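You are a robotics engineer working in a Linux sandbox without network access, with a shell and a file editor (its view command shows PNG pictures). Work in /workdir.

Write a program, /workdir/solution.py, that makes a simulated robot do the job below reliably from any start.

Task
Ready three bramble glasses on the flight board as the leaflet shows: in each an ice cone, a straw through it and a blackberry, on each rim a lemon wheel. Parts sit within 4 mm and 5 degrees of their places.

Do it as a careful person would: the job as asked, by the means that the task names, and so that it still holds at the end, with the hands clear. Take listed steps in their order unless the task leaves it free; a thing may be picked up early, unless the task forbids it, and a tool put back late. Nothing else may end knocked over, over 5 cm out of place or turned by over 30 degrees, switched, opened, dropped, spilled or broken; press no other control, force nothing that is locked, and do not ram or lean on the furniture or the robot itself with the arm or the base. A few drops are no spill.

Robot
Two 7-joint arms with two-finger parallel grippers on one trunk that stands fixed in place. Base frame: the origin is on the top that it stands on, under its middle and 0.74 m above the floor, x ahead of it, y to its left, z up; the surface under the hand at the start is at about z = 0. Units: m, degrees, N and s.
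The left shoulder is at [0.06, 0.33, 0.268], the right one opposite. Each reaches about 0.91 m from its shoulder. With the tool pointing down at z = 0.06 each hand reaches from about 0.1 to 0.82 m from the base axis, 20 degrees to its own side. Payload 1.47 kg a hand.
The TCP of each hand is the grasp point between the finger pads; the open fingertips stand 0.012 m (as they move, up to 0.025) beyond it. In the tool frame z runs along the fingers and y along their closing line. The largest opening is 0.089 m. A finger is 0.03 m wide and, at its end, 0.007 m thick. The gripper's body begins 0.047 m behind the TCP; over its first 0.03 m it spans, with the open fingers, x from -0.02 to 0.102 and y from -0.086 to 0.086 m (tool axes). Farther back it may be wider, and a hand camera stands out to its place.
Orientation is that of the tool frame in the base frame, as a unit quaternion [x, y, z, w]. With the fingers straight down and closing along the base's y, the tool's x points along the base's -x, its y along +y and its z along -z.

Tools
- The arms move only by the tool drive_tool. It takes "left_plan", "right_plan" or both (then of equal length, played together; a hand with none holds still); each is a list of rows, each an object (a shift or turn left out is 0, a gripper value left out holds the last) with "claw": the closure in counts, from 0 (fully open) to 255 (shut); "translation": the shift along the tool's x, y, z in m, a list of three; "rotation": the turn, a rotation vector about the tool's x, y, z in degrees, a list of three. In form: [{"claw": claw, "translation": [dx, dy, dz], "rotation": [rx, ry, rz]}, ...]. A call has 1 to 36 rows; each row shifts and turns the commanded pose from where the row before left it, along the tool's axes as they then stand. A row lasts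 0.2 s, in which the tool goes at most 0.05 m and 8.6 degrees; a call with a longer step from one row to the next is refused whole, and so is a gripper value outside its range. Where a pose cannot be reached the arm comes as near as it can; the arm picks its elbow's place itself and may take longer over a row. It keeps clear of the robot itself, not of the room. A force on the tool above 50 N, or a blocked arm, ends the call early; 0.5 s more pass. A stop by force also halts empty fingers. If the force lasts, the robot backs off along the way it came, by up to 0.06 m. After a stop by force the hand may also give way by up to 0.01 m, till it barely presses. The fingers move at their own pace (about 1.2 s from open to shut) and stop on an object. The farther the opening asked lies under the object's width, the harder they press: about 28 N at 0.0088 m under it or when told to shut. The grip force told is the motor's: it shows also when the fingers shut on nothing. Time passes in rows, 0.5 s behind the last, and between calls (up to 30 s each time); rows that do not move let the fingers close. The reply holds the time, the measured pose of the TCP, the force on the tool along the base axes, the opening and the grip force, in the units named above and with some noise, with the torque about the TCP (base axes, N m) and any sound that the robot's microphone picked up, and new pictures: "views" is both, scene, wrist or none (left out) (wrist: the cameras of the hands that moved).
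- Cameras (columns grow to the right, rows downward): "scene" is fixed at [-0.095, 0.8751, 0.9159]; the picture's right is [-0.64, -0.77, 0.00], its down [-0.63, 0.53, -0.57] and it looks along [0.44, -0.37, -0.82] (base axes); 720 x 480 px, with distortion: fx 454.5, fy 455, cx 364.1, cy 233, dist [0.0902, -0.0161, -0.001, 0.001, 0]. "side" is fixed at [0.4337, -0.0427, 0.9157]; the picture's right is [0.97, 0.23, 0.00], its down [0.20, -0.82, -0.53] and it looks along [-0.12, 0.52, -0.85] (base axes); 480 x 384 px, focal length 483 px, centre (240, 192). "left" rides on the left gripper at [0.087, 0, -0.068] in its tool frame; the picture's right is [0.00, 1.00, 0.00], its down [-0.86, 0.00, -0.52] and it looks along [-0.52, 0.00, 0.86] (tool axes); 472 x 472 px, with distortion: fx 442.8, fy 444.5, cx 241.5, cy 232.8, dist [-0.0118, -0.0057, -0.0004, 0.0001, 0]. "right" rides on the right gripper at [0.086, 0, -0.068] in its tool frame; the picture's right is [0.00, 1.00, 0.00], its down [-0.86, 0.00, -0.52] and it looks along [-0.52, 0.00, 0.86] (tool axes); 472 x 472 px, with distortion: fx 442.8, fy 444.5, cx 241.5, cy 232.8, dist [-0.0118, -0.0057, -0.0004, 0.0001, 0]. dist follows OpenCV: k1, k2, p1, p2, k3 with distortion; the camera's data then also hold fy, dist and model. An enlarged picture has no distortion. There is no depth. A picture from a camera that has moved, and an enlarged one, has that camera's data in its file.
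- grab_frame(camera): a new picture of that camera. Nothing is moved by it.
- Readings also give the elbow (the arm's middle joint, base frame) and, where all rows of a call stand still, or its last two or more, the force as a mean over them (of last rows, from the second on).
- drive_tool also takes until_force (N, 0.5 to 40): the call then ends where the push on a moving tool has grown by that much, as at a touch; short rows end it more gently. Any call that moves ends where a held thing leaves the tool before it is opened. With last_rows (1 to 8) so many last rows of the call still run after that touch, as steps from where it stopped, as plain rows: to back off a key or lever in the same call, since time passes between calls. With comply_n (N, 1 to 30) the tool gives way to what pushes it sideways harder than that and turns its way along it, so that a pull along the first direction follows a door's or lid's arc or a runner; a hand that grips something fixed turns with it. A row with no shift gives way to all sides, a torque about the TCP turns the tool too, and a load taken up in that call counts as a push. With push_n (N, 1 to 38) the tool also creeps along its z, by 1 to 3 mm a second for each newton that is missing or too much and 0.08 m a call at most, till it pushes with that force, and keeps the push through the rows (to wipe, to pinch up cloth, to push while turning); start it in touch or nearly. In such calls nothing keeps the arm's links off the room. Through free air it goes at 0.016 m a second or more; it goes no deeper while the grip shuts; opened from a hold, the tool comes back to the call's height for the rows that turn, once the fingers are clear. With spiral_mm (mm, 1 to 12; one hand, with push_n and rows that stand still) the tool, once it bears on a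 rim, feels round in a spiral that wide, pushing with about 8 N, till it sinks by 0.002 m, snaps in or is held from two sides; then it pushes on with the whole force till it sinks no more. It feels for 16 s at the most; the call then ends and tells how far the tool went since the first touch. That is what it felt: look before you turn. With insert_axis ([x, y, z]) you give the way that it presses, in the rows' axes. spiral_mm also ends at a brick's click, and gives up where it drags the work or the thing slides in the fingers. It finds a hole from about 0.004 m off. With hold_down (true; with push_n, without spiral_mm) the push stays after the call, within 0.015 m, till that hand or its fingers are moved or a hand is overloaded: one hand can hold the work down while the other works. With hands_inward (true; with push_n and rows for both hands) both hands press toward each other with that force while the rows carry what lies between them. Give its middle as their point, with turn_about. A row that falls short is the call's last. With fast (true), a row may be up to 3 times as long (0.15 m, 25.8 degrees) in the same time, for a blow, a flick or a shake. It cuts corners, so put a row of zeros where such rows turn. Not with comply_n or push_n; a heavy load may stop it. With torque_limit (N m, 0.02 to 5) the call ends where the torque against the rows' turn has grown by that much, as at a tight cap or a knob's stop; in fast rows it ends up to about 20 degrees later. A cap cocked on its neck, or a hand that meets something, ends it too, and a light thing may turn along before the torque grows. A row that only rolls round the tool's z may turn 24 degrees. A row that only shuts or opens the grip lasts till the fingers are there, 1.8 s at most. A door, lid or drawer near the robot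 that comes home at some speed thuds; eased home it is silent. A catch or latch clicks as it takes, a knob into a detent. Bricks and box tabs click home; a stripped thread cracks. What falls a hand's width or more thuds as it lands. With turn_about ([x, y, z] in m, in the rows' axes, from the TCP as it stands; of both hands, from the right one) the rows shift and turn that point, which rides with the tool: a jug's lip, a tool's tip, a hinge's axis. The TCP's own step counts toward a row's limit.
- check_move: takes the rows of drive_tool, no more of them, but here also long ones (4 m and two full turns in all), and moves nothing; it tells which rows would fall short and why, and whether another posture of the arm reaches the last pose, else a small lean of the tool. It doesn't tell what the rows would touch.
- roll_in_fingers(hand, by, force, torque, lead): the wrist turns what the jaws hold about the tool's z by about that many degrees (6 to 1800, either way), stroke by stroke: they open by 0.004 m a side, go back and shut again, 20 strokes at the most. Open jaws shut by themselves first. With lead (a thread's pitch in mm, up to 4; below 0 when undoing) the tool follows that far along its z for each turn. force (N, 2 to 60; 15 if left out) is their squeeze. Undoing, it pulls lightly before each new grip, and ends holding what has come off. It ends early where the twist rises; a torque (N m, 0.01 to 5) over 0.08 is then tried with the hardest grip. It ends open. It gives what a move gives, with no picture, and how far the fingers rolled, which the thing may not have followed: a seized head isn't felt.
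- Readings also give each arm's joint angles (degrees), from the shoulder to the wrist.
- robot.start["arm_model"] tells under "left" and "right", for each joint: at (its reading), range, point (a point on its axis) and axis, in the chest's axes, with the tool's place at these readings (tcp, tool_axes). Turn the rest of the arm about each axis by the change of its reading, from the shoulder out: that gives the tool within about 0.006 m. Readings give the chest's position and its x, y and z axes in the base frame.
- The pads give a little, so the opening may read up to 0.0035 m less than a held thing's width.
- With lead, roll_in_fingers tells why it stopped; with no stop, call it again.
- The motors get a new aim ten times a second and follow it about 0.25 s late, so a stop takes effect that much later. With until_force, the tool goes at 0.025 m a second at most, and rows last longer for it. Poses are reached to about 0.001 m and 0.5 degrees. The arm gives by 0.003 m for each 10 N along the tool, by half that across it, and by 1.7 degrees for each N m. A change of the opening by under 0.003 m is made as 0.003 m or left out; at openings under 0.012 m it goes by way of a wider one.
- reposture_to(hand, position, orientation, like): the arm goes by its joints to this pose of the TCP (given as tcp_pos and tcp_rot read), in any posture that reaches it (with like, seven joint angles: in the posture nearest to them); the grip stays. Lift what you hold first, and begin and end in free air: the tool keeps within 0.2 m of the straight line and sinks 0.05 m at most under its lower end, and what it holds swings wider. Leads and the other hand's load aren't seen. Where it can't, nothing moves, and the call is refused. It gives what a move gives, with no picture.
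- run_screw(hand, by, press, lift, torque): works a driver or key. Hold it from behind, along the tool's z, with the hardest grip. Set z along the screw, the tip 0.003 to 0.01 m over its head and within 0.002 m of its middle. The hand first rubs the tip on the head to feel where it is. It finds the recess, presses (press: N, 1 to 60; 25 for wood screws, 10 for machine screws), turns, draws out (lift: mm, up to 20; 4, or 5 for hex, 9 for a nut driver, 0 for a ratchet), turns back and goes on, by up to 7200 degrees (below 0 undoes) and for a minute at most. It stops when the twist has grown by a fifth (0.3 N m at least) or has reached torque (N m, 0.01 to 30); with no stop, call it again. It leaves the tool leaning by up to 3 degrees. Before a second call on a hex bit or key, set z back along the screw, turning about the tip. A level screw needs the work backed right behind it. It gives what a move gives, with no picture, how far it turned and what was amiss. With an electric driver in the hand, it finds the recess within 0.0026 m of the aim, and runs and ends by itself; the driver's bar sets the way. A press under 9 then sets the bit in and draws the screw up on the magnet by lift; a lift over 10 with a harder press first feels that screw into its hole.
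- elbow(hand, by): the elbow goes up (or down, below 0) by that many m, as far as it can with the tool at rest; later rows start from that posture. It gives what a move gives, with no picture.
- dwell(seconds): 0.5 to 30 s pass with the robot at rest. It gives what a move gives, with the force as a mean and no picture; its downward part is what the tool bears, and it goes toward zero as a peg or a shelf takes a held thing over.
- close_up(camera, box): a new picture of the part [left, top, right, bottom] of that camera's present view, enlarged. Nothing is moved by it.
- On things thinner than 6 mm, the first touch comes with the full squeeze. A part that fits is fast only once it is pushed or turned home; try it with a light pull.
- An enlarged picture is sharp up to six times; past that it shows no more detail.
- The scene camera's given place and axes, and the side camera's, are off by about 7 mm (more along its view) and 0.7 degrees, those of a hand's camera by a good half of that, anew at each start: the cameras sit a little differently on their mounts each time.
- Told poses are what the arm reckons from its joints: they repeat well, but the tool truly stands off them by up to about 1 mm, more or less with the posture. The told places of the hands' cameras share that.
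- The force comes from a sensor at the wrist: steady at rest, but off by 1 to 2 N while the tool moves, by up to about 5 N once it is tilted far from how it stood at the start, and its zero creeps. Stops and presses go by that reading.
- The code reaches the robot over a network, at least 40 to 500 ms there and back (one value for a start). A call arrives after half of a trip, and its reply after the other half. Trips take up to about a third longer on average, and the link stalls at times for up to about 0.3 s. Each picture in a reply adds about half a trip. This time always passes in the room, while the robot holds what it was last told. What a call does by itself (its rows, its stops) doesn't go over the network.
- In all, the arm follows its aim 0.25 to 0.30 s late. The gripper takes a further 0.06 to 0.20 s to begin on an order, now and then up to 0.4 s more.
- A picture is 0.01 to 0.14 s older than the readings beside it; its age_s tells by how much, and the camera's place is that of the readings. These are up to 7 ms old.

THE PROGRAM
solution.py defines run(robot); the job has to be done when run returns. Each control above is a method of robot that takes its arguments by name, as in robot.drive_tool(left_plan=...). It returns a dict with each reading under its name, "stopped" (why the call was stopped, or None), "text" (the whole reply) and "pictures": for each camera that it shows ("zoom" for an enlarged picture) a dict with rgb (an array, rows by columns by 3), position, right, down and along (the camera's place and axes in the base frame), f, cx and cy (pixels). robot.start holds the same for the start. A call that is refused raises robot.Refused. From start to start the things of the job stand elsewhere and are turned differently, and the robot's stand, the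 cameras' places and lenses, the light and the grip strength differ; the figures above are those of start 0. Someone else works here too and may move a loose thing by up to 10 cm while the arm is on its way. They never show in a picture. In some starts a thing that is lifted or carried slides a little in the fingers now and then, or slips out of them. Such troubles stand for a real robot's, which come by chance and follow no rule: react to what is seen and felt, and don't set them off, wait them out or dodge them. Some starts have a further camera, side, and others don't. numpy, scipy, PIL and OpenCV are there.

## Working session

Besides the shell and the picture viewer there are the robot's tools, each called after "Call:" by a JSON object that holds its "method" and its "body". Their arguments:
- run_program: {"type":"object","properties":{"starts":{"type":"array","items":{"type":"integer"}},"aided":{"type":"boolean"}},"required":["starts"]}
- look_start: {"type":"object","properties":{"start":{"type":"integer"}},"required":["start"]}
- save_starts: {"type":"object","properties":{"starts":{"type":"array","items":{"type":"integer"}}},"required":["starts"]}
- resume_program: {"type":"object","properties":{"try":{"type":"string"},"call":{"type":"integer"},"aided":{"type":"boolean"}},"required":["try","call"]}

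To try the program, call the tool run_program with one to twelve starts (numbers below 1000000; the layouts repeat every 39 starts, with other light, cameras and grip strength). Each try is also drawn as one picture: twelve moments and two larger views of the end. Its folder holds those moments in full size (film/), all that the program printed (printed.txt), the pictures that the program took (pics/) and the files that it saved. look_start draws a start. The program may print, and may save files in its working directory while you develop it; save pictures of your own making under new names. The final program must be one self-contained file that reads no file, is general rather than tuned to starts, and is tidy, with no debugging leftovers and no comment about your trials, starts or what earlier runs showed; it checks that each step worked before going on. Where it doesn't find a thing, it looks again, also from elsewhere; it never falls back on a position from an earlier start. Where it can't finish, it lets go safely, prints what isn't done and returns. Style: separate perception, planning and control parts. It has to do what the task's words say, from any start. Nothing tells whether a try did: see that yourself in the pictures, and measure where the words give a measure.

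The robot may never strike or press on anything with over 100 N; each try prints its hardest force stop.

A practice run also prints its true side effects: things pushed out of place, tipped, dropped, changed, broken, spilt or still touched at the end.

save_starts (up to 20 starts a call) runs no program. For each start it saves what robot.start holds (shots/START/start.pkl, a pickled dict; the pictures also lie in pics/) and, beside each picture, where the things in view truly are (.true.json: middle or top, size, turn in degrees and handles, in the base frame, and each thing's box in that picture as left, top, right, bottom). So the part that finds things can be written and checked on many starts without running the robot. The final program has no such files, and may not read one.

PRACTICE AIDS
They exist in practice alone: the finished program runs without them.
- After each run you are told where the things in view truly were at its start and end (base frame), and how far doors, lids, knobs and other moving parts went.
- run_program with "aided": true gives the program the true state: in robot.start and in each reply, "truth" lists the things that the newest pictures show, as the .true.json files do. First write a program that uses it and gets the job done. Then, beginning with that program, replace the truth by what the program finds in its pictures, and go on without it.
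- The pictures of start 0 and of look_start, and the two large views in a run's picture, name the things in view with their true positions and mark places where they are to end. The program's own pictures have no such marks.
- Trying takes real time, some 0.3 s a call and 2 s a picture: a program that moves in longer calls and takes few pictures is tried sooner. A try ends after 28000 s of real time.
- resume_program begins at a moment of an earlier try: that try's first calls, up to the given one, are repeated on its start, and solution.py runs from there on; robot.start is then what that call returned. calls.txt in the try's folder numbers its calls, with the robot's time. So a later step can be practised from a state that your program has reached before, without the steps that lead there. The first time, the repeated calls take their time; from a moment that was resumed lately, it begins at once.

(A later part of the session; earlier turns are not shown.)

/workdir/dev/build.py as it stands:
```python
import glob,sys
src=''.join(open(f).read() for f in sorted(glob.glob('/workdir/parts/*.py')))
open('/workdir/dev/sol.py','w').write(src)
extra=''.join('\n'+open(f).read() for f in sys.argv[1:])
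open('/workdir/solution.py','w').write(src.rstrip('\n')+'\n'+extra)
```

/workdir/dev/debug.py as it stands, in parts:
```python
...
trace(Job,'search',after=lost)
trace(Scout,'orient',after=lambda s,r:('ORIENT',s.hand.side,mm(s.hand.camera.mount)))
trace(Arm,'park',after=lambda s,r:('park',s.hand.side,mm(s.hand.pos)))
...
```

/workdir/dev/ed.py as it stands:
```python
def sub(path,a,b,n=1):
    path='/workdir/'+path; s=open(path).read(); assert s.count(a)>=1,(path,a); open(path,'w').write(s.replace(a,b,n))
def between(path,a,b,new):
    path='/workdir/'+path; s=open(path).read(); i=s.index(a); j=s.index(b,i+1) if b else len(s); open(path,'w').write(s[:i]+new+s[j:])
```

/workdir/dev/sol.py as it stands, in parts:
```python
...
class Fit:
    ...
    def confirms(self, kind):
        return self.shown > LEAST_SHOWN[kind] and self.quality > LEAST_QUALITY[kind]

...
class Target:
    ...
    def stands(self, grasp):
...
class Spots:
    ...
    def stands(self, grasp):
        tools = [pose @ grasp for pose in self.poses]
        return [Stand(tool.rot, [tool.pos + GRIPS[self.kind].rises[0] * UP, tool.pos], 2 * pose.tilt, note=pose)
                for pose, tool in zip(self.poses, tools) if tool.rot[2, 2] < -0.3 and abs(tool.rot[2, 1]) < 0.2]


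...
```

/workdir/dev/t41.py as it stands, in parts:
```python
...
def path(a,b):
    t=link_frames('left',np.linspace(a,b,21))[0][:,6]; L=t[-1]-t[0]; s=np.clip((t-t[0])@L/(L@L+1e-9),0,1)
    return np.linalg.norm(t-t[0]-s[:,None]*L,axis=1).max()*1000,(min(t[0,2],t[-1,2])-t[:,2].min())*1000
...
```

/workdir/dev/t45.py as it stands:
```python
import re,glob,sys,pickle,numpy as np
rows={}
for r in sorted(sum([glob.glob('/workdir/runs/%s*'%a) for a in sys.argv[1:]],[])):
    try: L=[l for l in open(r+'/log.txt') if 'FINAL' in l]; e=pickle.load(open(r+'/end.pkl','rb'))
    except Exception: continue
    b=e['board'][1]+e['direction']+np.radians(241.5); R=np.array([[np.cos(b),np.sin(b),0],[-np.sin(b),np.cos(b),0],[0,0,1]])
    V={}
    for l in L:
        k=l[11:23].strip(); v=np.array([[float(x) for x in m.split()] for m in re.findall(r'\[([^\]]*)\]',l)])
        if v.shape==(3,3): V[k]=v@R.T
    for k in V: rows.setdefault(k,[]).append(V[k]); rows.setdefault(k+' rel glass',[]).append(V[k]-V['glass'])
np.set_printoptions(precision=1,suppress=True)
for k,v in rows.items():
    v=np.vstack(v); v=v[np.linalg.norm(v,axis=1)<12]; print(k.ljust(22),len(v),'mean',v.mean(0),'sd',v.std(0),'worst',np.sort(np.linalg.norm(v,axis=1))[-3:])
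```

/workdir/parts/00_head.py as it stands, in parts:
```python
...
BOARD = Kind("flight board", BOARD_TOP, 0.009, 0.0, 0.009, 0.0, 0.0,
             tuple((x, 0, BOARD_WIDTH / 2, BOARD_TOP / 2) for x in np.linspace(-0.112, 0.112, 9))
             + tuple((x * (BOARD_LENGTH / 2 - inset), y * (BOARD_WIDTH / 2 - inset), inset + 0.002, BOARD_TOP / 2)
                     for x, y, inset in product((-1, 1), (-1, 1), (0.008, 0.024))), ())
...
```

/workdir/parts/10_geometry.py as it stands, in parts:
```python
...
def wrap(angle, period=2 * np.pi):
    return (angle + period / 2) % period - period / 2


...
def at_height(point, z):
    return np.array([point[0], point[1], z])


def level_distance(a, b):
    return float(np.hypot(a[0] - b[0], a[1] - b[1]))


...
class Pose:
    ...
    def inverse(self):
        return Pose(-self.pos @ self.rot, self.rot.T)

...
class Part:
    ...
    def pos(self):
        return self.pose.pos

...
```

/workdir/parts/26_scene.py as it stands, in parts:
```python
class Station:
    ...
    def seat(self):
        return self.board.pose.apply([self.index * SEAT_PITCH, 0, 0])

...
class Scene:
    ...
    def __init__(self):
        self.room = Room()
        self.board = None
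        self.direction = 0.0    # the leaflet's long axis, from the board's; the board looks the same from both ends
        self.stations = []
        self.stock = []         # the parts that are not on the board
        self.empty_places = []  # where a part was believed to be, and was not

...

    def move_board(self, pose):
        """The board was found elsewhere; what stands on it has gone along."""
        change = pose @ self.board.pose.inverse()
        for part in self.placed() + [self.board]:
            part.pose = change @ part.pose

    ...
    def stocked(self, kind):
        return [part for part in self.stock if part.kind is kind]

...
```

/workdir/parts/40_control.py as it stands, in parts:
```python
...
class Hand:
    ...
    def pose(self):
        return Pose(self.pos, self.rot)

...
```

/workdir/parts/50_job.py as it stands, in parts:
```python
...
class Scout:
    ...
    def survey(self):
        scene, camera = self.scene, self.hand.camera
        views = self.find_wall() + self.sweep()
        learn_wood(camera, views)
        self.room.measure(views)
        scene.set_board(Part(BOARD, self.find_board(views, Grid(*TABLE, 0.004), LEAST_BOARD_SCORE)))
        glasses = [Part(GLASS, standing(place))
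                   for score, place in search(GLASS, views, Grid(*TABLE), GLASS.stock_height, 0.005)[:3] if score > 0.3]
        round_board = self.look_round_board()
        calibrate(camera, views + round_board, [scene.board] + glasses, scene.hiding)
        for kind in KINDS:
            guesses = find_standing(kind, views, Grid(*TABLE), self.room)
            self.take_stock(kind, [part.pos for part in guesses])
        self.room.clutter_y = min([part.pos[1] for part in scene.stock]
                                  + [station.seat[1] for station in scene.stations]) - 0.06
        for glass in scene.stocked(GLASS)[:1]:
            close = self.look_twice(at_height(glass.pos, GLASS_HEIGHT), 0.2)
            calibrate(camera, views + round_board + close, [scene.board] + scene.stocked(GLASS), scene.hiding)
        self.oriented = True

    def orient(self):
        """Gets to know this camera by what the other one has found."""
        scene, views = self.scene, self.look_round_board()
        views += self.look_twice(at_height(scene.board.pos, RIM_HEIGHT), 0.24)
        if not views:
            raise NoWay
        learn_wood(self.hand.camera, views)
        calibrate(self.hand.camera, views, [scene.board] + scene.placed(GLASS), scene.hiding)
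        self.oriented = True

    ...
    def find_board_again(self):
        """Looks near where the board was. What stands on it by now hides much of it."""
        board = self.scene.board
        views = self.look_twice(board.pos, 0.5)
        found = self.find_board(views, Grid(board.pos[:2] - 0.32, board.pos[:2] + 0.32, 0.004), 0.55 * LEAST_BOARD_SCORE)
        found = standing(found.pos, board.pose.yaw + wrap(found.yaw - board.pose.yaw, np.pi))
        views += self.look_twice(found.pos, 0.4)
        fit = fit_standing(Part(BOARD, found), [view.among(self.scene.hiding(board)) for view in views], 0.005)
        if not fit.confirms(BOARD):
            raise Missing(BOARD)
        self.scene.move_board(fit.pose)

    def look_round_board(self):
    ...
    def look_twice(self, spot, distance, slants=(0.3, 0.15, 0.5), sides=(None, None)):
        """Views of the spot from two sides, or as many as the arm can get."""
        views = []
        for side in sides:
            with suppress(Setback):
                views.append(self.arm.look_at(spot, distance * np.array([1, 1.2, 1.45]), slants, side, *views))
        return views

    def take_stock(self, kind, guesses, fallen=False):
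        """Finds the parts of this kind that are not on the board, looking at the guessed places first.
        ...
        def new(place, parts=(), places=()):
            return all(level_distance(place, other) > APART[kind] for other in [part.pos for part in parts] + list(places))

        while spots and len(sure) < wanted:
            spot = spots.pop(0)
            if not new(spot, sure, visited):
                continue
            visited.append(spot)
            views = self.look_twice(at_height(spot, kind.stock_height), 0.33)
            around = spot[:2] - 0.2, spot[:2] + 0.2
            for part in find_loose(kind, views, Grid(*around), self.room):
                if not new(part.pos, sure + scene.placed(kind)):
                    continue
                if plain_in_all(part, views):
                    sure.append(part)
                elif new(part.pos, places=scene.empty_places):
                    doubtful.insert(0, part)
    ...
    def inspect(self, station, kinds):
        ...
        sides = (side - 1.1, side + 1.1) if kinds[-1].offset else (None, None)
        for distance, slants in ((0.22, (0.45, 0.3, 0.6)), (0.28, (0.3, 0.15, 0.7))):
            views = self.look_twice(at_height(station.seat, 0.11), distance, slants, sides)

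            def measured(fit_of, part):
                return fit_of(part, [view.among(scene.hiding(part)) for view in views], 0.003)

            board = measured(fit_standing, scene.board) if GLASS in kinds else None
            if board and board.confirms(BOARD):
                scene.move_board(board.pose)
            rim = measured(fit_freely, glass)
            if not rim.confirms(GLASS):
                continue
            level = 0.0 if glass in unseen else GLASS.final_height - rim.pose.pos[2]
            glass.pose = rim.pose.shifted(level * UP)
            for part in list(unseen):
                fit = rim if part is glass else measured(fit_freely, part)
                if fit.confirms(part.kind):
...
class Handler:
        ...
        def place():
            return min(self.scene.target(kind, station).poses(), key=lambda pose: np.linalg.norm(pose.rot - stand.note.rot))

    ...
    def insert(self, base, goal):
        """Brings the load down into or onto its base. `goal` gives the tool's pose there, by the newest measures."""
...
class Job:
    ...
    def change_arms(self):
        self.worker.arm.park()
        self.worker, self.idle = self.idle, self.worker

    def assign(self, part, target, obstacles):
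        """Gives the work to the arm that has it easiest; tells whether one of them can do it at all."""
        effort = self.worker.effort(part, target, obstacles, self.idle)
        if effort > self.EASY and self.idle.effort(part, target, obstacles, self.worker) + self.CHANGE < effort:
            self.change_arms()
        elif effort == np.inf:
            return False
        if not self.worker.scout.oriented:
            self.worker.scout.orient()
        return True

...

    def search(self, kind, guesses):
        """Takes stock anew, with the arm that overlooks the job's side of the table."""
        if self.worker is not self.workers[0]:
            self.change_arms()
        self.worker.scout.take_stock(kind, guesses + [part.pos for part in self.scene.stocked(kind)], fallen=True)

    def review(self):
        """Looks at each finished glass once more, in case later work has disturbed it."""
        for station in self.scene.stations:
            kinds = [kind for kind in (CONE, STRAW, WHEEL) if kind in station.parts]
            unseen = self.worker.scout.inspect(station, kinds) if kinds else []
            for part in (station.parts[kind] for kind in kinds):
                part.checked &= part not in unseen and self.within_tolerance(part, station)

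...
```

View /workdir/pics/m1.png

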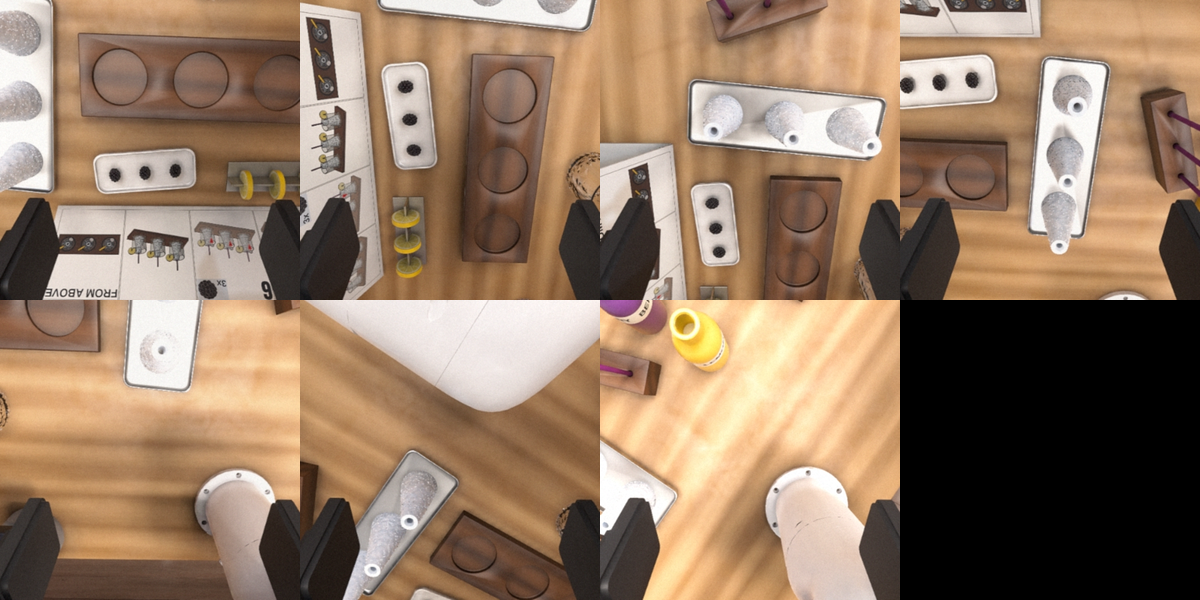

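```bash
cd /workdir && python3 - <<'P'
import sys; sys.path.insert(0,'dev')
from ed import *
J='parts/50_job.py'
sub(J,'''        self.room.clutter_y = min([part.pos[1] for part in scene.stock]
                                  + [station.seat[1] for station in scene.stations]) - 0.06
''','''        self.bound_clutter()
''')
sub(J,'''    def orient(self):
''','''    def bound_clutter(self):
        """Where the job's things are laid out, nothing else stands."""
        places = [part.pos for part in self.scene.stock if part.upright] + [station.seat for station in self.scene.stations]
        self.room.clutter_y = min(self.room.clutter_y, *(place[1] - 0.06 for place in places))

    def orient(self):
''')
sub(J,'views = self.look_twice(at_height(spot, kind.stock_height), 0.33)','views = self.look_twice(at_height(spot, kind.stock_height), 0.33, (0.3, 0.15, 0.5, 0.7, 0.9))')
between(J,'    def search(self, kind, guesses):','    def review(self):','''    def search(self, kind, guesses):
        """Takes stock anew, first with the arm that overlooks the job's side of the table."""
        for worker in self.workers:
            if worker is not self.worker:
                self.change_arms()
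            worker.scout.orient()
            worker.scout.take_stock(kind, guesses + [part.pos for part in self.scene.stocked(kind)], fallen=True)
            worker.scout.bound_clutter()
            if self.scene.stocked(kind):
                return

''')
sub(J,'''        """Gets to know this camera by what the other one has found."""
        scene,''','''        """Gets to know this camera by what the other one has found, unless it is known already."""
        if self.oriented:
            return
        scene,''')
sub(J,'''        if not self.worker.scout.oriented:
            self.worker.scout.orient()
        return True''','''        self.worker.scout.orient()
        return True''')
sub(J,'''            if not self.worker.scout.oriented:
                self.worker.scout.orient()
''','''            self.worker.scout.orient()
''')
sub(J,'''            if board and board.confirms(BOARD):
                scene.move_board(board.pose)''','''            if board and board.confirms(BOARD):
                scene.see_board(board.pose)''')
sub(J,'''            self.scene.move_board(fit.pose)
        else:''','''            self.scene.see_board(fit.pose)
        else:''')
S='parts/26_scene.py'
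sub(S,'''        self.board = None
''','''        self.board = None
        self.board_moved = False
''')
sub(S,'''    def move_board(self, pose):
        """The board was found elsewhere; what stands on it has gone along."""
        change = pose @ self.board.pose.inverse()
''','''    def see_board(self, pose):
        """The first views of the bare board are more exact than any later ones, as long as it stays where it was."""
        if self.board_moved or level_distance(pose.pos, self.board.pos) > 0.003 or abs(wrap(pose.yaw - self.board.pose.yaw)) > 0.02:
            self.move_board(pose)

    def move_board(self, pose):
        """The board was found elsewhere; what stands on it has gone along."""
        change, self.board_moved = pose @ self.board.pose.inverse(), True
''')
P
grep -n "def wrap" -A3 parts/10_geometry.py; sed -n 215,303p parts/40_control.py; sed -i "s/trace(Scout,'orient',after=lambda s,r:/trace(Scout,'look_round_board',after=lambda s,r:/" dev/debug.py; echo "trace(Scene,'move_board',before=lambda s,p:('  !! board moved',mm(p.pos-s.board.pos),np.degrees(p.yaw-s.board.pose.yaw).round(1)))" >> dev/debug.py
```

```text
39:def wrap(angle, period=2 * np.pi):
40-    return (angle + period / 2) % period - period / 2
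41-
42-


class Arm:
    """Takes a hand from stand to stand, clear of everything that the scene knows of."""
    STRAYED = 0.15      # a joint that is farther than this from what was asked

    def __init__(self, hand, other, scene):
        self.hand, self.other, self.scene = hand, other, scene

    def space(self, without=(), other_posture=None):
        other_posture = self.other.posture if other_posture is None else other_posture
        centres, radii = arm_balls(self.other.side, other_posture[None], hand_balls(self.other.opening))
        return Space(self.hand.side, self.scene.room, self.scene.posts(without), np.c_[centres[0], radii])

    def travel(self, stands, load=None):
        """Goes to the first of the stands that there is a way to, and returns it. `load` is the held Part."""
        hand, space, balls = self.hand, self.space([load]), hand_balls(self.hand.opening)
        if load:
            balls = np.vstack([balls, Part(load.kind, hand.pose.inverse() @ load.pose).balls()])
        for stand in stands:
            upright = hand.rot.T @ UP
            level = load and load.kind is not BERRY and (stand.rot @ upright)[2] > np.cos(LEANING)
            with suppress(Refusal):
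                if self.reach(stand.posture, space, balls, upright if level else None) and self.can_work(stand, space):
                    return stand
        raise NoWay

    def reach(self, goal, space, balls, upright):
        """Goes to the posture, if there is a route. Where the robot strays from that, the rest is planned anew."""
        hand = self.hand
        for _ in range(3):
            route = plan_route(space, hand.posture, goal, balls, upright)
            if route is None:
                break
            steps = [q for a, b in zip([hand.posture] + route, route) for q in hops(hand.side, a, b)]
            for posture in steps:
                self.hop(posture, space, balls)
                if posture is steps[-1]:
                    return True
                if np.abs(hand.posture - posture).max() > self.STRAYED:
                    break
        return False

    def hop(self, posture, space, balls):
        """A short move by the joints. Close to its own body the robot takes it only as rows, where it picks the
        elbow's way itself; so that way is foreseen and checked."""
        hand = self.hand
        try:
            hand.reposture(posture)
        except Refusal:
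            origins, axes = link_frames(hand.side, np.linspace(hand.posture, posture, 4)[1:])
            poses = list(zip(origins[:, 6], axes[:, 6]))
            path = follow_through(hand.side, hand.posture, poses)
            clear = space.gap(path[3:], balls).min() > 0 and np.abs(path[-1] - posture).max() < 0.2
            if not clear or not hand.can_reach(poses):
                raise
            hand.move_through(poses)

    def can_work(self, stand, space):
        """Whether the arm can go along the stand's path from the posture that it has really taken."""
        hand, poses = self.hand, [(place, stand.rot) for place in stand.path]
        if len(poses) < 2:
            return True
        path = follow_through(hand.side, hand.posture, poses)
        return space.gap(path, hand_balls(hand.opening), links_only=True).min() > -0.012 and hand.can_reach(poses)

    def go_to_best(self, stands, opening=None, without=(), load=None):
        balls = hand_balls(opening or self.hand.opening)
        return self.travel(best_stands(self.space(without), stands, balls, self.hand.posture), load)

    @cached_property
    def parking(self):
        """Stands out of the other arm's way, the best first."""
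        places = [part.pos for part in self.scene.stock] + 3 * [station.seat for station in self.scene.stations]
        busy = [place for place in places if level_distance(place, SHOULDER[self.other.side]) < 0.75]
        return plan_parking(self.space(), self.hand.posture, busy or [(0.3, 0.0), (0.3, -0.3)])

    def park(self):
        self.travel(self.parking)

    def look_at(self, point, distances, slants=(0.0, 0.25, 0.5), toward=None, unlike=None):
        """A view of the point, if possible from the bearing `toward`; with `unlike`, from another side than that view."""
        turns = np.radians(np.arange(0.0, 360, 30))
        if unlike:
            turns = turns[np.cos(turns - bearing(unlike.tool.rot[:, 0])) < 0.3]
        self.go_to_best(look_stands(np.asarray(point, float), distances, slants, turns, toward))
        return self.hand.view()
```

```bash
cd /workdir && python3 dev/build.py dev/debug.py && python3 -c "import sys; sys.path.insert(0,'dev'); import sol"
```

```text
(no output)
```

Call:
{"method": "run_program", "body": {"starts": [30,31,32,33,36,37], "aided": true}}

```text
start 30: the program ran to its end; ended at 1525 s after 1201 calls; force stops 0; side effects: none; picture: runs/069_start30/film.png
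truly, at the start (base frame, m): flight board middle [0.35, 0.037, 0.009], turned -92.0 degrees; serving glass middle [0.213, 0.047, 0.048], turned 89.0 degrees; ice cone middle [0.291, -0.208, 0.054], turned -95.0 degrees; purple straw middle [0.367, -0.376, 0.088], turned -73.0 degrees; garnish blackberry middle [0.483, 0.006, 0.013], turned -5.0 degrees; lemon wheel middle [0.496, 0.198, 0.032], turned 1.0 degrees; serving glass middle [0.433, 0.388, 0.048], turned -162.0 degrees; ice cone middle [0.381, -0.217, 0.054], turned -25.0 degrees; purple straw middle [0.41, -0.363, 0.088], turned -73.0 degrees; garnish blackberry middle [0.487, -0.04, 0.013], turned 4.0 degrees; lemon wheel middle [0.497, 0.153, 0.032], turned 1.0 degrees; serving glass middle [0.295, 0.329, 0.048], turned -154.0 degrees; ice cone middle [0.47, -0.225, 0.054], turned 45.0 degrees; purple straw middle [0.454, -0.35, 0.088], turned -73.0 degrees; garnish blackberry middle [0.491, -0.086, 0.013], turned 13.0 degrees; lemon wheel middle [0.497, 0.108, 0.032], turned 1.0 degrees
truly, at the end (base frame, m): flight board middle [0.35, 0.036, 0.009], turned -92.0 degrees; serving glass middle [0.354, 0.145, 0.059], turned 103.0 degrees; ice cone middle [0.354, 0.146, 0.076], turned -43.0 degrees; purple straw middle [0.349, -0.073, 0.106], turned -36.0 degrees; garnish blackberry middle [0.331, 0.158, 0.086], turned 63.0 degrees; lemon wheel middle [0.369, -0.107, 0.105], turned 123.0 degrees; serving glass middle [0.349, -0.074, 0.059], turned 151.0 degrees; ice cone middle [0.352, 0.037, 0.076], turned 15.0 degrees; purple straw middle [0.351, 0.037, 0.106], turned 16.0 degrees; garnish blackberry middle [0.329, 0.051, 0.084], turned 64.0 degrees; lemon wheel middle [0.375, 0.112, 0.105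], turned -57.0 degrees; serving glass middle [0.352, 0.036, 0.059], turned 76.0 degrees; ice cone middle [0.35, -0.074, 0.076], turned 15.0 degrees; purple straw middle [0.353, 0.146, 0.106], turned -15.0 degrees; garnish blackberry middle [0.326, -0.06, 0.08], turned 54.0 degrees; lemon wheel middle [0.372, 0.003, 0.105], turned -57.0 degrees
Not done: the blackberry of seat 3 is not seen to be in its place.

start 31: the program ran to its end; ended at 1705 s after 1234 calls; force stops 0; side effects: none; picture: runs/069_start31/film.png
truly, at the start (base frame, m): flight board middle [0.245, 0.023, 0.009], turned 135.0 degrees; serving glass middle [0.216, 0.284, 0.048], turned 4.0 degrees; ice cone middle [0.283, -0.211, 0.054], turned -88.0 degrees; purple straw middle [0.294, -0.314, 0.088], turned -127.0 degrees; garnish blackberry middle [0.473, 0.006, 0.013], turned -17.0 degrees; lemon wheel middle [0.445, 0.208, 0.032], turned 3.0 degrees; serving glass middle [0.433, 0.289, 0.048], turned 179.0 degrees; ice cone middle [0.373, -0.208, 0.054], turned -18.0 degrees; purple straw middle [0.33, -0.342, 0.088], turned -127.0 degrees; garnish blackberry middle [0.468, -0.04, 0.013], turned -8.0 degrees; lemon wheel middle [0.447, 0.163, 0.032], turned 3.0 degrees; serving glass middle [0.321, 0.288, 0.048], turned -89.0 degrees; ice cone middle [0.463, -0.205, 0.054], turned 52.0 degrees; purple straw middle [0.365, -0.369, 0.088], turned -127.0 degrees; garnish blackberry middle [0.462, -0.086, 0.013], turned 1.0 degrees; lemon wheel middle [0.449, 0.119, 0.032], turned 3.0 degrees
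truly, at the end (base frame, m): flight board middle [0.245, 0.023, 0.009], turned 135.0 degrees; serving glass middle [0.169, 0.101, 0.059], turned -34.0 degrees; ice cone middle [0.169, 0.102, 0.076], turned -59.0 degrees; purple straw middle [0.17, 0.103, 0.106], turned -10.0 degrees; garnish blackberry middle [0.195, 0.108, 0.085], turned 111.0 degrees; lemon wheel middle [0.283, -0.048, 0.105], turned -11.0 degrees; serving glass middle [0.321, -0.056, 0.059], turned 89.0 degrees; ice cone middle [0.244, 0.024, 0.076], turned -29.0 degrees; purple straw middle [0.245, 0.024, 0.106], turned -44.0 degrees; garnish blackberry middle [0.271, 0.023, 0.085], turned 95.0 degrees; lemon wheel middle [0.206, 0.03, 0.105], turned -11.0 degrees; serving glass middle [0.244, 0.023, 0.059], turned -138.0 degrees; ice cone middle [0.322, -0.056, 0.076], turned 61.0 degrees; purple straw middle [0.323, -0.055, 0.106], turned -103.0 degrees; garnish blackberry middle [0.347, -0.048, 0.084], turned -78.0 degrees; lemon wheel middle [0.13, 0.108, 0.105], turned -11.0 degrees
Not done: the blackberry of seat 2 is not seen to be in its place.

start 32: the program ran to its end; ended at 1593 s after 1050 calls; force stops 0; side effects: none; picture: runs/069_start32/film.png
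truly, at the start (base frame, m): flight board middle [0.169, 0.049, 0.009], turned -96.0 degrees; serving glass middle [0.227, 0.325, 0.048], turned -107.0 degrees; ice cone middle [0.291, -0.222, 0.054], turned -86.0 degrees; purple straw middle [0.402, -0.348, 0.088], turned -74.0 degrees; garnish blackberry middle [0.444, -0.007, 0.013], turned -6.0 degrees; lemon wheel middle [0.43, 0.159, 0.032], turned 9.0 degrees; serving glass middle [0.389, 0.261, 0.048], turned 68.0 degrees; ice cone middle [0.381, -0.215, 0.054], turned -16.0 degrees; purple straw middle [0.445, -0.336, 0.088], turned -74.0 degrees; garnish blackberry middle [0.448, -0.053, 0.013], turned 3.0 degrees; lemon wheel middle [0.437, 0.114, 0.032], turned 9.0 degrees; serving glass middle [0.384, 0.41, 0.048], turned -46.0 degrees; ice cone middle [0.471, -0.209, 0.054], turned 54.0 degrees; purple straw middle [0.489, -0.323, 0.088], turned -74.0 degrees; garnish blackberry middle [0.451, -0.099, 0.013], turned 12.0 degrees; lemon wheel middle [0.444, 0.07, 0.032], turned 9.0 degrees
truly, at the end (base frame, m): flight board middle [0.169, 0.049, 0.009], turned -96.0 degrees; serving glass middle [0.182, 0.16, 0.059], turned -148.0 degrees; ice cone middle [0.183, 0.16, 0.076], turned -20.0 degrees; purple straw middle [0.184, 0.159, 0.106], turned -51.0 degrees; garnish blackberry middle [0.204, 0.144, 0.087], turned 58.0 degrees; lemon wheel middle [0.164, 0.194, 0.105], turned -62.0 degrees; serving glass middle [0.169, 0.051, 0.059], turned 32.0 degrees; ice cone middle [0.171, 0.051, 0.076], turned 9.0 degrees; purple straw middle [0.171, 0.05, 0.106], turned -21.0 degrees; garnish blackberry middle [0.191, 0.036, 0.088], turned 55.0 degrees; lemon wheel middle [0.437, 0.114, 0.032],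 turned 9.0 degrees; serving glass middle [0.281, 0.381, 0.039], turned -73.0 degrees; ice cone middle [0.471, -0.209, 0.054], turned 54.0 degrees; purple straw middle [0.489, -0.323, 0.088], turned -74.0 degrees; garnish blackberry middle [0.451, -0.099, 0.013], turned 12.0 degrees; lemon wheel middle [0.15, 0.085, 0.105], turned 117.0 degrees
Not done: the glass of seat 3 is missing; the ice cone of seat 3 is missing; the straw of seat 3 is missing; the lemon wheel of seat 3 is missing; the blackberry of seat 3 is missing.

start 33: the program ran to its end; ended at 1307 s after 1144 calls; force stops 0; side effects: none; picture: runs/069_start33/film.png
truly, at the start (base frame, m): flight board middle [0.345, 0.003, 0.009], turned -88.0 degrees; serving glass middle [0.165, 0.168, 0.048], turned 103.0 degrees; ice cone middle [0.216, -0.231, 0.054], turned -89.0 degrees; purple straw middle [0.287, -0.353, 0.088], turned -90.0 degrees; garnish blackberry middle [0.466, -0.017, 0.013], turned -6.0 degrees; lemon wheel middle [0.482, 0.147, 0.032], turned -3.0 degrees; serving glass middle [0.335, 0.281, 0.048], turned 76.0 degrees; ice cone middle [0.306, -0.229, 0.054], turned -19.0 degrees; purple straw middle [0.332, -0.353, 0.088], turned -90.0 degrees; garnish blackberry middle [0.469, -0.063, 0.013], turned 3.0 degrees; lemon wheel middle [0.48, 0.102, 0.032], turned -3.0 degrees; serving glass middle [0.297, 0.434, 0.048], turned -72.0 degrees; ice cone middle [0.396, -0.228, 0.054], turned 51.0 degrees; purple straw middle [0.377, -0.353, 0.088], turned -90.0 degrees; garnish blackberry middle [0.472, -0.109, 0.013], turned 12.0 degrees; lemon wheel middle [0.478, 0.057, 0.032], turned -3.0 degrees
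truly, at the end (base frame, m): flight board middle [0.345, 0.003, 0.009], turned -88.0 degrees; serving glass middle [0.346, 0.002, 0.059], turned 74.0 degrees; ice cone middle [0.349, -0.108, 0.076], turned -71.0 degrees; purple straw middle [0.347, -0.108, 0.106], turned -72.0 degrees; garnish blackberry middle [0.318, 0.123, 0.087], turned -118.0 degrees; lemon wheel middle [0.371, -0.141, 0.105], turned -54.0 degrees; serving glass middle [0.343, 0.112, 0.059], turned 48.0 degrees; ice cone middle [0.342, 0.112, 0.076], turned 49.0 degrees; purple straw middle [0.341, 0.112, 0.106], turned -42.0 degrees; garnish blackberry middle [0.322, 0.015, 0.086], turned 63.0 degrees; lemon wheel middle [0.366, 0.08, 0.105], turned -54.0 degrees; serving glass middle [0.349, -0.109, 0.059], turned -145.0 degrees; ice cone middle [0.346, 0.003, 0.076], turned 76.0 degrees; purple straw middle [0.344, 0.003, 0.106], turned -43.0 degrees; garnish blackberry middle [0.325, -0.096, 0.086], turned 68.0 degrees; lemon wheel middle [0.369, -0.029, 0.105], turned -54.0 degrees
All three glasses are ready.

start 36: the program ran to its end; ended at 1622 s after 1203 calls; force stops 0; side effects: none; picture: runs/069_start36/film.png
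truly, at the start (base frame, m): flight board middle [0.195, 0.576, 0.009], turned 35.0 degrees; serving glass middle [0.102, 0.783, 0.048], turned 102.0 degrees; ice cone middle [0.285, 0.271, 0.054], turned -88.0 degrees; purple straw middle [0.22, 0.141, 0.088], turned -87.0 degrees; garnish blackberry middle [0.462, 0.474, 0.013], turned -13.0 degrees; lemon wheel middle [0.472, 0.665, 0.032], turned -15.0 degrees; serving glass middle [0.399, 0.826, 0.048], turned -29.0 degrees; ice cone middle [0.375, 0.274, 0.054], turned -18.0 degrees; purple straw middle [0.265, 0.143, 0.088], turned -87.0 degrees; garnish blackberry middle [0.46, 0.428, 0.013], turned -4.0 degrees; lemon wheel middle [0.46, 0.622, 0.032], turned -15.0 degrees; serving glass middle [0.269, 0.849, 0.048], turned -150.0 degrees; ice cone middle [0.465, 0.277, 0.054], turned 52.0 degrees; purple straw middle [0.31, 0.145, 0.088], turned -87.0 degrees; garnish blackberry middle [0.458, 0.382, 0.013], turned 5.0 degrees; lemon wheel middle [0.449, 0.578, 0.032], turned -15.0 degrees
truly, at the end (base frame, m): flight board middle [0.195, 0.576, 0.009], turned 35.0 degrees; serving glass middle [0.105, 0.514, 0.059], turned 122.0 degrees; ice cone middle [0.105, 0.514, 0.076], turned -11.0 degrees; purple straw middle [0.105, 0.513, 0.106], turned -22.0 degrees; lemon wheel middle [0.3, 0.677, 0.105], turned -110.0 degrees; serving glass middle [0.286, 0.641, 0.059], turned 7.0 degrees; ice cone middle [0.195, 0.577, 0.076], turned 21.0 degrees; purple straw middle [0.196, 0.576, 0.106], turned -13.0 degrees; garnish blackberry middle [0.198, 0.55, 0.085], turned 6.0 degrees; lemon wheel middle [0.208, 0.614, 0.105], turned 69.0 degrees; serving glass middle [0.195, 0.577, 0.059], turned -130.0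 degrees; ice cone middle [0.286, 0.64, 0.076], turned 112.0 degrees; purple straw middle [0.286, 0.639, 0.106], turned -7.0 degrees; garnish blackberry middle [0.288, 0.614, 0.086], turned 6.0 degrees; lemon wheel middle [0.119, 0.551, 0.105], turned 69.0 degrees; orange house bottle middle [0.3, -0.465, 0.075], turned -80.0 degrees
All three glasses are ready.

start 37: the program ran to its end; ended at 1738 s after 1252 calls; force stops 0; side effects: none; picture: runs/069_start37/film.png
truly, at the start (base frame, m): flight board middle [0.258, 0.045, 0.009], turned -91.0 degrees; ice cone middle [0.228, -0.213, 0.054], turned -92.0 degrees; purple straw middle [0.366, -0.342, 0.088], turned -94.0 degrees; garnish blackberry middle [0.405, 0.042, 0.013], turned 8.0 degrees; lemon wheel middle [0.431, 0.222, 0.032], turned -20.0 degrees; serving glass middle [0.538, 0.364, 0.048], turned 93.0 degrees; ice cone middle [0.318, -0.216, 0.054], turned -22.0 degrees; purple straw middle [0.411, -0.345, 0.088], turned -94.0 degrees; garnish blackberry middle [0.419, -0.001, 0.013], turned 17.0 degrees; lemon wheel middle [0.416, 0.18, 0.032], turned -20.0 degrees; serving glass middle [0.354, 0.398, 0.048], turned -27.0 degrees; ice cone middle [0.408, -0.219, 0.054], turned 48.0 degrees; purple straw middle [0.456, -0.348, 0.088], turned -94.0 degrees; garnish blackberry middle [0.434, -0.045, 0.013], turned 26.0 degrees; lemon wheel middle [0.401, 0.138, 0.032], turned -20.0 degrees; garnish rail middle [0.416, 0.18, 0.017], turned -20.0 degrees
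truly, at the end (base frame, m): flight board middle [0.258, 0.045, 0.009], turned -91.0 degrees; serving glass middle [0.26, 0.157, 0.059], turned -147.0 degrees; ice cone middle [0.261, 0.156, 0.076], turned -44.0 degrees; purple straw middle [0.262, 0.156, 0.106], turned -136.0 degrees; lemon wheel middle [0.233, -0.033, 0.105], turned -57.0 degrees; serving glass middle [0.255, -0.065, 0.059], turned 20.0 degrees; ice cone middle [0.259, 0.046, 0.076], turned 13.0 degrees; purple straw middle [0.26, 0.045, 0.106], turned -21.0 degrees; lemon wheel middle [0.236, 0.078, 0.105], turned -57.0 degrees; serving glass middle [0.258, 0.046, 0.059], turned -92.0 degrees; ice cone middle [0.255, -0.065, 0.076], turned 15.0 degrees; purple straw middle [0.256, -0.065, 0.106], turned -52.0 degrees; lemon wheel middle [0.238, 0.189, 0.105], turned -57.0 degrees; yellow pourer middle [0.255, -0.611, 0.049], turned 15.0 degrees; purple pourer middle [0.255, -0.677, 0.049], turned 145.0 degrees; pourer block middle [0.255, -0.71, 0.015], turned -90.0 degrees
All three glasses are ready.
```

```bash
cd /workdir && dev/l.sh 069 | cut -c1-520; python3 dev/t44.py 069; python3 dev/t45.py 069 | grep -v rel
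```

```text
## 069_start30
1178 review: <1201 UNDONE ['the blackberry of seat 3 is not seen to be in its p>
end t=1524 cpu 82
FINAL ice cone [0 0 0] 0 [2 1 0] 0 [4 0 0] 0
FINAL blackberry [0 -2 1] 19/4 [2 1 -1] 38/5 [3 0 -5] 33/-5
## 069_start31
1217 review: <1234 UNDONE ['the blackberry of seat 2 is not seen to be in its p>
end t=1705 cpu 86
FINAL straw [0 0 0] 0 [0 1 0] 0 [3 2 0] 0
FINAL blackberry [-2 -1 -1] 28/-4 [0 -8 0] 24/-11 [2 0 0] 32/5
## 069_start32
150 glass -1: <168 DROPPED drive_tool stopped in row 7 (left hand): the held t > <168 bring Dropped a part has slipped out of the fingers> <180 EXAMINED True [280.2 380.7 38.5] tilt 87 lying> <180 TRUE glass ['[182 160 59] 0', '[169 51 59] 0', '[384 410 48] 0', '[281 381 39] 87']> <180 bring NoWay the arm finds no way there> <182 bring NoWay the arm finds no way there> <184 bring NoWay the arm finds no way there> ...7 more
490 lemon wheel 1: <513 bring NoWay the arm finds no way there> <523 SETDOWN [432. 156.8 32.] tilt 0>
1034 review: <1049 UNDONE ['the glass of seat 3 is missing', 'the ice cone of s>
end t=1593 cpu 83
FINAL glass [12 111 0] 0 [0 2 0] 0 [2 2 0] 0
FINAL ice cone [14 111 0] 0 [2 2 0] 0 [2 2 0] 0
FINAL straw [14 110 0] 0 [2 1 0] 0 [4 1 0] 0
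FINAL lemon wheel [11 111 0] 3/-1 [0 1 0] 3/-1 [2 1 0] 3/-0
FINAL blackberry [11 112 3] 18/-0 [0 2 3] 18/-0 [1 1 2] 32/3
## 069_start33
end t=1307 cpu 81
## 069_start36
155 glass 1: redo[0.3 0.5 0.6] 0
end t=1621 cpu 72
## 069_start37
510 straw 0: redo[-0.8 -0.9 -0.2] 0 ice cone [-0.3 0.2 0.1] 0
1080 blackberry -1: redo[0.4 0.4 -0.] 0 blackberry [-0.7 -2.2 -0.9] 15
end t=1738 cpu 92
FINAL blackberry [-3 -3 -1] 26/-6 [-2 -1 1] 20/-5 [0 1 2] 31/6
069_30  1 pre -0.1 -0.3 lean -15 roll 15 F  0.7 | c  2.6  0.5 b t 0.2 z11.3 | c  1.1 -0.4 b t 0.7 z 4.2 | c -0.9 -0.9 b t 0.7 z 0.7
069_30  0 pre -0.4 -0.1 lean  15 roll 15 F  0.6 | c  2.0  0.2 b t 0.1 z10.0 | c  0.1 -0.8 b t-0.7 z-1.1
069_30 -1 pre  0.3  0.2 lean  15 roll 15 F  1.0 | c  1.6  0.9 b t-0.6 z 8.9 | c -0.8 -0.5 b t-0.4 z-4.9
069_31  1 pre  0.2  0.2 lean -15 roll 15 F  1.9 | c  1.9  0.9 b t-0.8 z 5.4 | c  1.1  0.7 b t-0.5 z 3.4 | c  0.9  0.4 b t-0.5 z 0.1
069_31  0 pre  0.3 -0.2 lean -15 roll 16 F  1.7 | c  0.8  1.1 b t-7.5 z 2.6 | c  0.1  0.9 b t-7.1 z 0.2
069_31 -1 pre  0.1  0.1 lean  15 roll 15 F  2.0 | c  2.4  0.3 b t 0.4 z 9.1 | c  1.2 -0.3 b t-0.0 z 3.8 | c  0.3 -0.7 b t-0.2 z-0.6
069_32  1 pre  0.1  0.3 lean  15 roll 15 F  1.5 | c  2.6  1.1 b t 0.2 z10.7 | c  0.7  0.2 b t-0.2 z 2.0
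069_32  0 pre  0.5  0.6 lean  15 roll 15 F  1.9 | c  2.3  1.2 b t-0.3 z 8.3 | c  0.7  1.2 b t-0.1 z 1.8
069_33  1 pre -0.0  0.2 lean -15 roll 15 F  0.8 | c  1.9  0.9 b t 1.4 z 8.5 | c  0.9  0.4 b t 1.3 z 4.2 | c  0.6  0.2 b t 1.3 z 1.8
069_33  0 pre  0.3 -0.5 lean  15 roll 15 F  1.2 | c  2.4  0.4 b t-0.9 z 9.8 | c  0.5 -0.6 b t-0.6 z 0.9
069_33 -1 pre -0.0 -0.4 lean  15 roll 30 F  0.7 | c  1.6  0.4 b t-0.4 z 5.3 | c  1.2 -0.2 b t-0.1 z 3.2 | c  0.5 -0.4 b t 0.1 z 0.3
069_36 -1 pre -0.3  0.3 lean  45 roll 15 F  1.3 | c  2.0  0.8 b t-0.8 z 7.2 | c  0.5  0.1 b t-1.7 z 2.0
069_36  0 pre -0.2 -0.1 lean  15 roll 15 F  0.5 | c  1.7  0.9 b t-0.3 z 6.8 | c  0.1  0.2 b t-0.3 z 0.5
069_36  1 pre -0.3  0.3 lean  15 roll 15 F  0.4 | c  1.9  1.3 b t-0.1 z 6.4 | c  0.5  0.8 b t-0.1 z 0.6
069_37  1 pre -0.2 -0.0 lean  15 roll 15 F  0.6 | c  2.6  0.9 b t-1.3 z 8.7 | c  1.4  0.4 b t-0.6 z 1.5
069_37  0 pre -0.4  0.0 lean  15 roll 15 F  0.4 | c  2.6  1.1 b t-2.2 z 9.5 | c  1.1  0.4 b t-2.0 z 2.5 | c  0.7  0.0 b t-2.0 z 0.5
069_37 -1 pre -0.4  0.1 lean  15 roll 15 F  0.4 | c  1.8  1.3 b t-2.1 z 7.0 | c  0.9  0.7 b t-2.0 z 2.9 | c  0.6  0.7 b t-2.0 z 2.0 | c  0.1  0.5 b t-2.3 z-0.9
glass                  17 mean [-1.   0.5  0. ] sd [1.  1.1 0. ] worst [2.2 2.8 3. ]
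ice cone               17 mean [-0.5  0.4  0. ] sd [1.1 1.3 0. ] worst [2.8 2.8 4. ]
straw                  17 mean [0.6 0.7 0. ] sd [1.2 1.2 0. ] worst [3.2 3.6 4.1]
lemon wheel            17 mean [-0.4  0.2  0. ] sd [0.9 0.9 0. ] worst [2.  2.2 2.2]
blackberry             17 mean [-1.1 -0.7  0.5] sd [1.  2.3 1.8] worst [4.4 5.8 8. ]
```

```bash
cd /workdir && awk '/== blackberry/{f=1} f' runs/069_start30/log.txt | grep -E "==|SHIFT|shift_cone|learn_skew|MISFIT|eff |fine|inspect freely ice" | tail -24 | sed -E 's/ +/ /g' | cut -c1-140; echo; awk '/== blackberry 0/{f=1} /== blackberry -1/{f=0} f' runs/069_start31/log.txt | sed -E 's/ +/ /g' | grep -v OFFP| cut -c1-140 | head -24; cat dev/state.py
```

```text
 983 v182 shift_cone standing ice cone q 0.52 sh 0.65 moved [0.1 0.2 0. ] tilt 0.0 ERR [ 0.7 0.7 -0.1] tilt 0
 985 fine 0.04 [ 0. -0.2 0.4]
 987 v183 learn_skew gripped ice cone q 0.42 sh 0.91 moved [ 2.1 -0.4 0. ] tilt 0.0 ERR [ 0.9 0.2 -0.1] tilt 0
 993 v185 inspect freely ice cone q 0.54 sh 0.60 moved [ 1.5 -0.6 -0.5] tilt 0.0 ERR [ 0.2 0.1 -0.6] tilt 0
 993 MISFIT ice cone [ 0.3 0.7 -0.2] 0 blackberry [ 0.5 0.5 -1.1] 15 
 993 == blackberry -1 t=1227
 993 eff right 2.8
 993 eff left 3.0
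1155 fine 0.13 [ 0.1 0.1 -0.1]
1162 v193 inspect freely ice cone q 0.58 sh 0.60 moved [ 0.8 -0.2 -0.4] tilt 0.0 ERR [ 0.3 0.7 -0.2] tilt 0
1162 MISFIT ice cone [-1.8 0. -0.2] 0 blackberry [-0.1 0.7 8.9] 15 
1162 SHIFT [ 1.6 -0. 0. ] skews [0.7 0.4 0.4 0.3 0.6]
1169 v194 shift_cone standing ice cone q 0.55 sh 0.58 moved [ 0.2 -0.4 0. ] tilt 0.0 ERR [ 0.5 0.2 -0.2] tilt 0
1170 fine 0.07 [0.1 0. 0.4]
1172 v195 learn_skew gripped ice cone q 0.41 sh 0.90 moved [2.6 0. 0. ] tilt 0.0 ERR [ 0.1 0.3 -0.2] tilt 0
1178 v197 inspect freely ice cone q 0.52 sh 0.54 moved [ 2.5 -0.1 0.2] tilt 0.0 ERR [ 0. 0.2 -0.1] tilt 0
1178 MISFIT ice cone [ 0.9 0. -0. ] 0 blackberry [ 0.8 0. -4.9] 15 
1178 == review t=1484
1185 v199 inspect freely ice cone q 0.49 sh 0.58 moved [-1.1 1. -1.2] tilt 0.0 ERR [-0.1 0.3 -0.9] tilt 0
1185 MISFIT ice cone [-0.1 0.7 -0.4] 0 straw [-3.3 -1.1 -0.6] 2 lemon wheel [-0.3 -0.3 -0.2] 1 
1190 v201 inspect freely ice cone q 0.53 sh 0.57 moved [ 0.3 -0.1 -0.1] tilt 0.0 ERR [ 0.5 -0. -0.2] tilt 0
1190 MISFIT ice cone [0.1 0.6 0.1] 0 straw [-1.3 0. -0.6] 0 lemon wheel [-0.7 0.3 0.1] 1 
1195 v203 inspect freely ice cone q 0.52 sh 0.62 moved [ 0.3 0.1 -0.3] tilt 0.0 ERR [ 0.3 0.2 -0.3] tilt 0
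1199 MISFIT ice cone [ 1. -0.2 -0.1] 0 straw [-0.5 0.6 -0.7] 1 lemon wheel [-1.1 -0.4 0.7] 0 

 892 == blackberry 0 t=1204
 892 eff right 2.8
 892 eff left 3.0
 900 v168 approach standing blackberry q 0.58 sh 1.00 moved [ 1.4 -0.3 0. ] tilt 0.0 ERR [ 1.2 -0.2 0. ] tilt 0 yaw -2
 904 v169 approach standing blackberry q 0.57 sh 1.00 moved [-0.5 -0.7 0. ] tilt 0.0 ERR [ 0.7 -0.9 0. ] tilt 0 yaw 2
 908 feel False [ 0.1 -0.5 -0.7] [ 0.2 -0.3 0.7] lean 0
 974 closed 22.4 mm 1.0 N lean 0 t=1332
 975 v170 take gripped blackberry q 0.66 sh 0.76 moved [-0.5 -0. 0. ] tilt 0.0 ERR [ 1.1 -0.9 0. ] tilt 0 yaw 2
 977 v171 sight_load held blackberry q 0.67 sh 0.78 moved [-0.1 0. 0.1] tilt 0.1 ERR [ 0.5 -0.8 0.8] tilt 0 yaw 2
 981 v172 sight_load held blackberry q 0.73 sh 0.82 moved [ 0.2 -0.5 -0.2] tilt 15.2 ERR [ 1.3 -0.9 -0.6] tilt 16 yaw 1
 981 v172 insert standing glass q 0.63 sh 0.89 moved [-0.1 -0.7 0. ] tilt 0.0 ERR [ 0.8 -0.4 0. ] tilt 0
 985 v173 sight_load held blackberry q 0.70 sh 0.35 moved [-0.1 0.2 -0.5] tilt 15.3 ERR [ 1.5 -0.7 -1.4] tilt 16 yaw 2
 985 v173 insert standing glass q 0.55 sh 0.65 moved [0.8 0.2 0. ] tilt 0.0 ERR [ 1.5 -0.2 0. ] tilt 0
 989 feel False [-0.2 -0.6 -0.5] [-0.1 -0.2 1.7] lean -15
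 993 fine -0.01 [-0.1 -0. 0.2]
1001 v175 inspect freely glass q 0.66 sh 0.88 moved [-0.7 0.6 -0.3] tilt 0.0 ERR [ 0.8 0.4 -0.3] tilt 0
1001 v175 inspect freely ice cone q 0.63 sh 0.45 moved [-2. 0.8 -0.1] tilt 0.0 ERR [ 1.3 0.7 -0.1] tilt 0
1001 v175 inspect freely blackberry q 0.68 sh 0.75 moved [ 0.2 -6.9 2.3] tilt 15.0 ERR [0.7 0.4 0.3] tilt 24 yaw -2
1001 MISFIT ice cone [0.5 1.3 0.2] 0 blackberry [ 0.9 -7.5 2.6] 15 
1001 SHIFT [-0.1 -0.1 0. ] skews [-1. -0.8 -0.8]
1009 v176 shift_cone standing ice cone q 0.51 sh 0.64 moved [-0.9 -0.8 0. ] tilt 0.0 ERR [ 0.4 -0.1 0.2] tilt 0
1010 feel False [0.2 0.6 0.2] [-0.1 -0.2 0.5] lean -0
1015 fine 0.01 [-0.2 0.3 -0.6]
1016 closed 23.2 mm 16.8 N lean -0
# usage: state.py RUN CALL  -> dev/st.py (scene at that call, from the truth seen so far)
from data import *
import re,pprint
run,n=sys.argv[1],int(sys.argv[2])
R=load(run); cam=Camera(); cam.wood=R[-1]['wood']; cam.mount=R[-1]['mount']
room=Room(); room.measure([view(r,cam) for r in R if 'find_wall' in r['tag'] or 'sweep' in r['tag']][:14])
log=open(f'/workdir/runs/{run}/log.txt').read()
room.wall_y,room.back_x,room.clutter_y=map(float,re.search(r'room (\S+) (\S+) (\S+)',log).groups())
E=pickle.load(open(f'/workdir/runs/{run}/end.pkl','rb'))
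T={}
for r in R:
    if r['n']>n: break
    for t in r['truth']:
        if t['name'] in NAMES and t['centre'][2]<NAMES[t['name']].final_height+.012:
            L=T.setdefault(t['name'],[]); L[:]=[o for o in L if level_distance(o['centre'],t['centre'])>.015]+[t]
parts=[]
for name,L in T.items():
    k=NAMES[name]; on=[t for t in L if min(level_distance(t['centre'],E['board'][0]+i*SEAT_PITCH*heading(E['board'][1])) for i in(-1,0,1))<.045]
    off=[t for t in L if t not in on]
    parts+=[(k.name,t['centre'],t['yaw']) for t in on+(off[len(on)-3:] if len(on)<3 else [])]
S=dict(mount=cam.mount.tolist(),wood=cam.wood.tolist(),room=(room.wall_y,room.back_x,room.clutter_y,room.free_x.round(3).tolist()),board=(E['board'][0].tolist(),E['board'][1]),direction=E['direction'],parts=parts)
open('/workdir/dev/st.py','w').write('STATE='+repr(S)+'''
def restore(robot):
    j=Job(robot); s=j.scene; S=STATE; c=j.hand.camera; c.mount,c.wood=np.array(S['mount']),np.array(S['wood'])
    r=s.room; r.wall_y,r.back_x,r.clutter_y,f=S['room']; r.free_x=np.array(f)
    s.set_board(Part(BOARD,standing(*S['board']))); s.direction=S['direction']
    for name,c,yaw in S['parts']:
        k=[k for k in KINDS if k.name==name][0]; p=Part(k,standing(c,np.radians(yaw)))
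        st=min(s.stations,key=lambda st:level_distance(st.seat,c))
        if level_distance(st.seat,c)<.045: st.parts[k]=p
        else: s.stock.append(p)
    return j
''')
print(len(parts),'parts')
```

```bash
cd /workdir && cat > solution.py <<'P'
import numpy as np
def show(robot,tag):
    r=robot.grab_frame(camera='scene'); T={t['name'][-5:]:t for t in r['truth'] if np.hypot(t['centre'][1]-0.023,t['centre'][0]-.244)<0.035 and 'board' not in t['name']}
    r2=robot.grab_frame(camera='left'); T.update({t['name'][-5:]:t for t in r2['truth'] if np.hypot(t['centre'][1]-0.023,t['centre'][0]-.244)<0.035 and 'board' not in t['name']})
    print(tag,[(k,np.round(np.array(t['centre'])*1000).astype(int).tolist(),t['tilt'],t['yaw']) for k,t in T.items() if k!='straw'])
def run(robot):
    s=robot.start
    side='left' if s['left_opening']<0.03 else 'right'; print(side)
    def go(rows): return robot.drive_tool(**{side+'_plan':rows})
    claw=lambda o:255*(1-o/0.0888)
    show(robot,'held')
    for k,d in enumerate([8,8,8,8,-8,-8,-8,-8]):
        r=go([{'rotation':[0,0,-d/4]}]*4)
        show(robot,'turned %d F %s'%(d,r[side+'_wrist_force']))
    go([{'claw':claw(.029)}]); show(robot,'open')
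P
```

```text
(no output)
```

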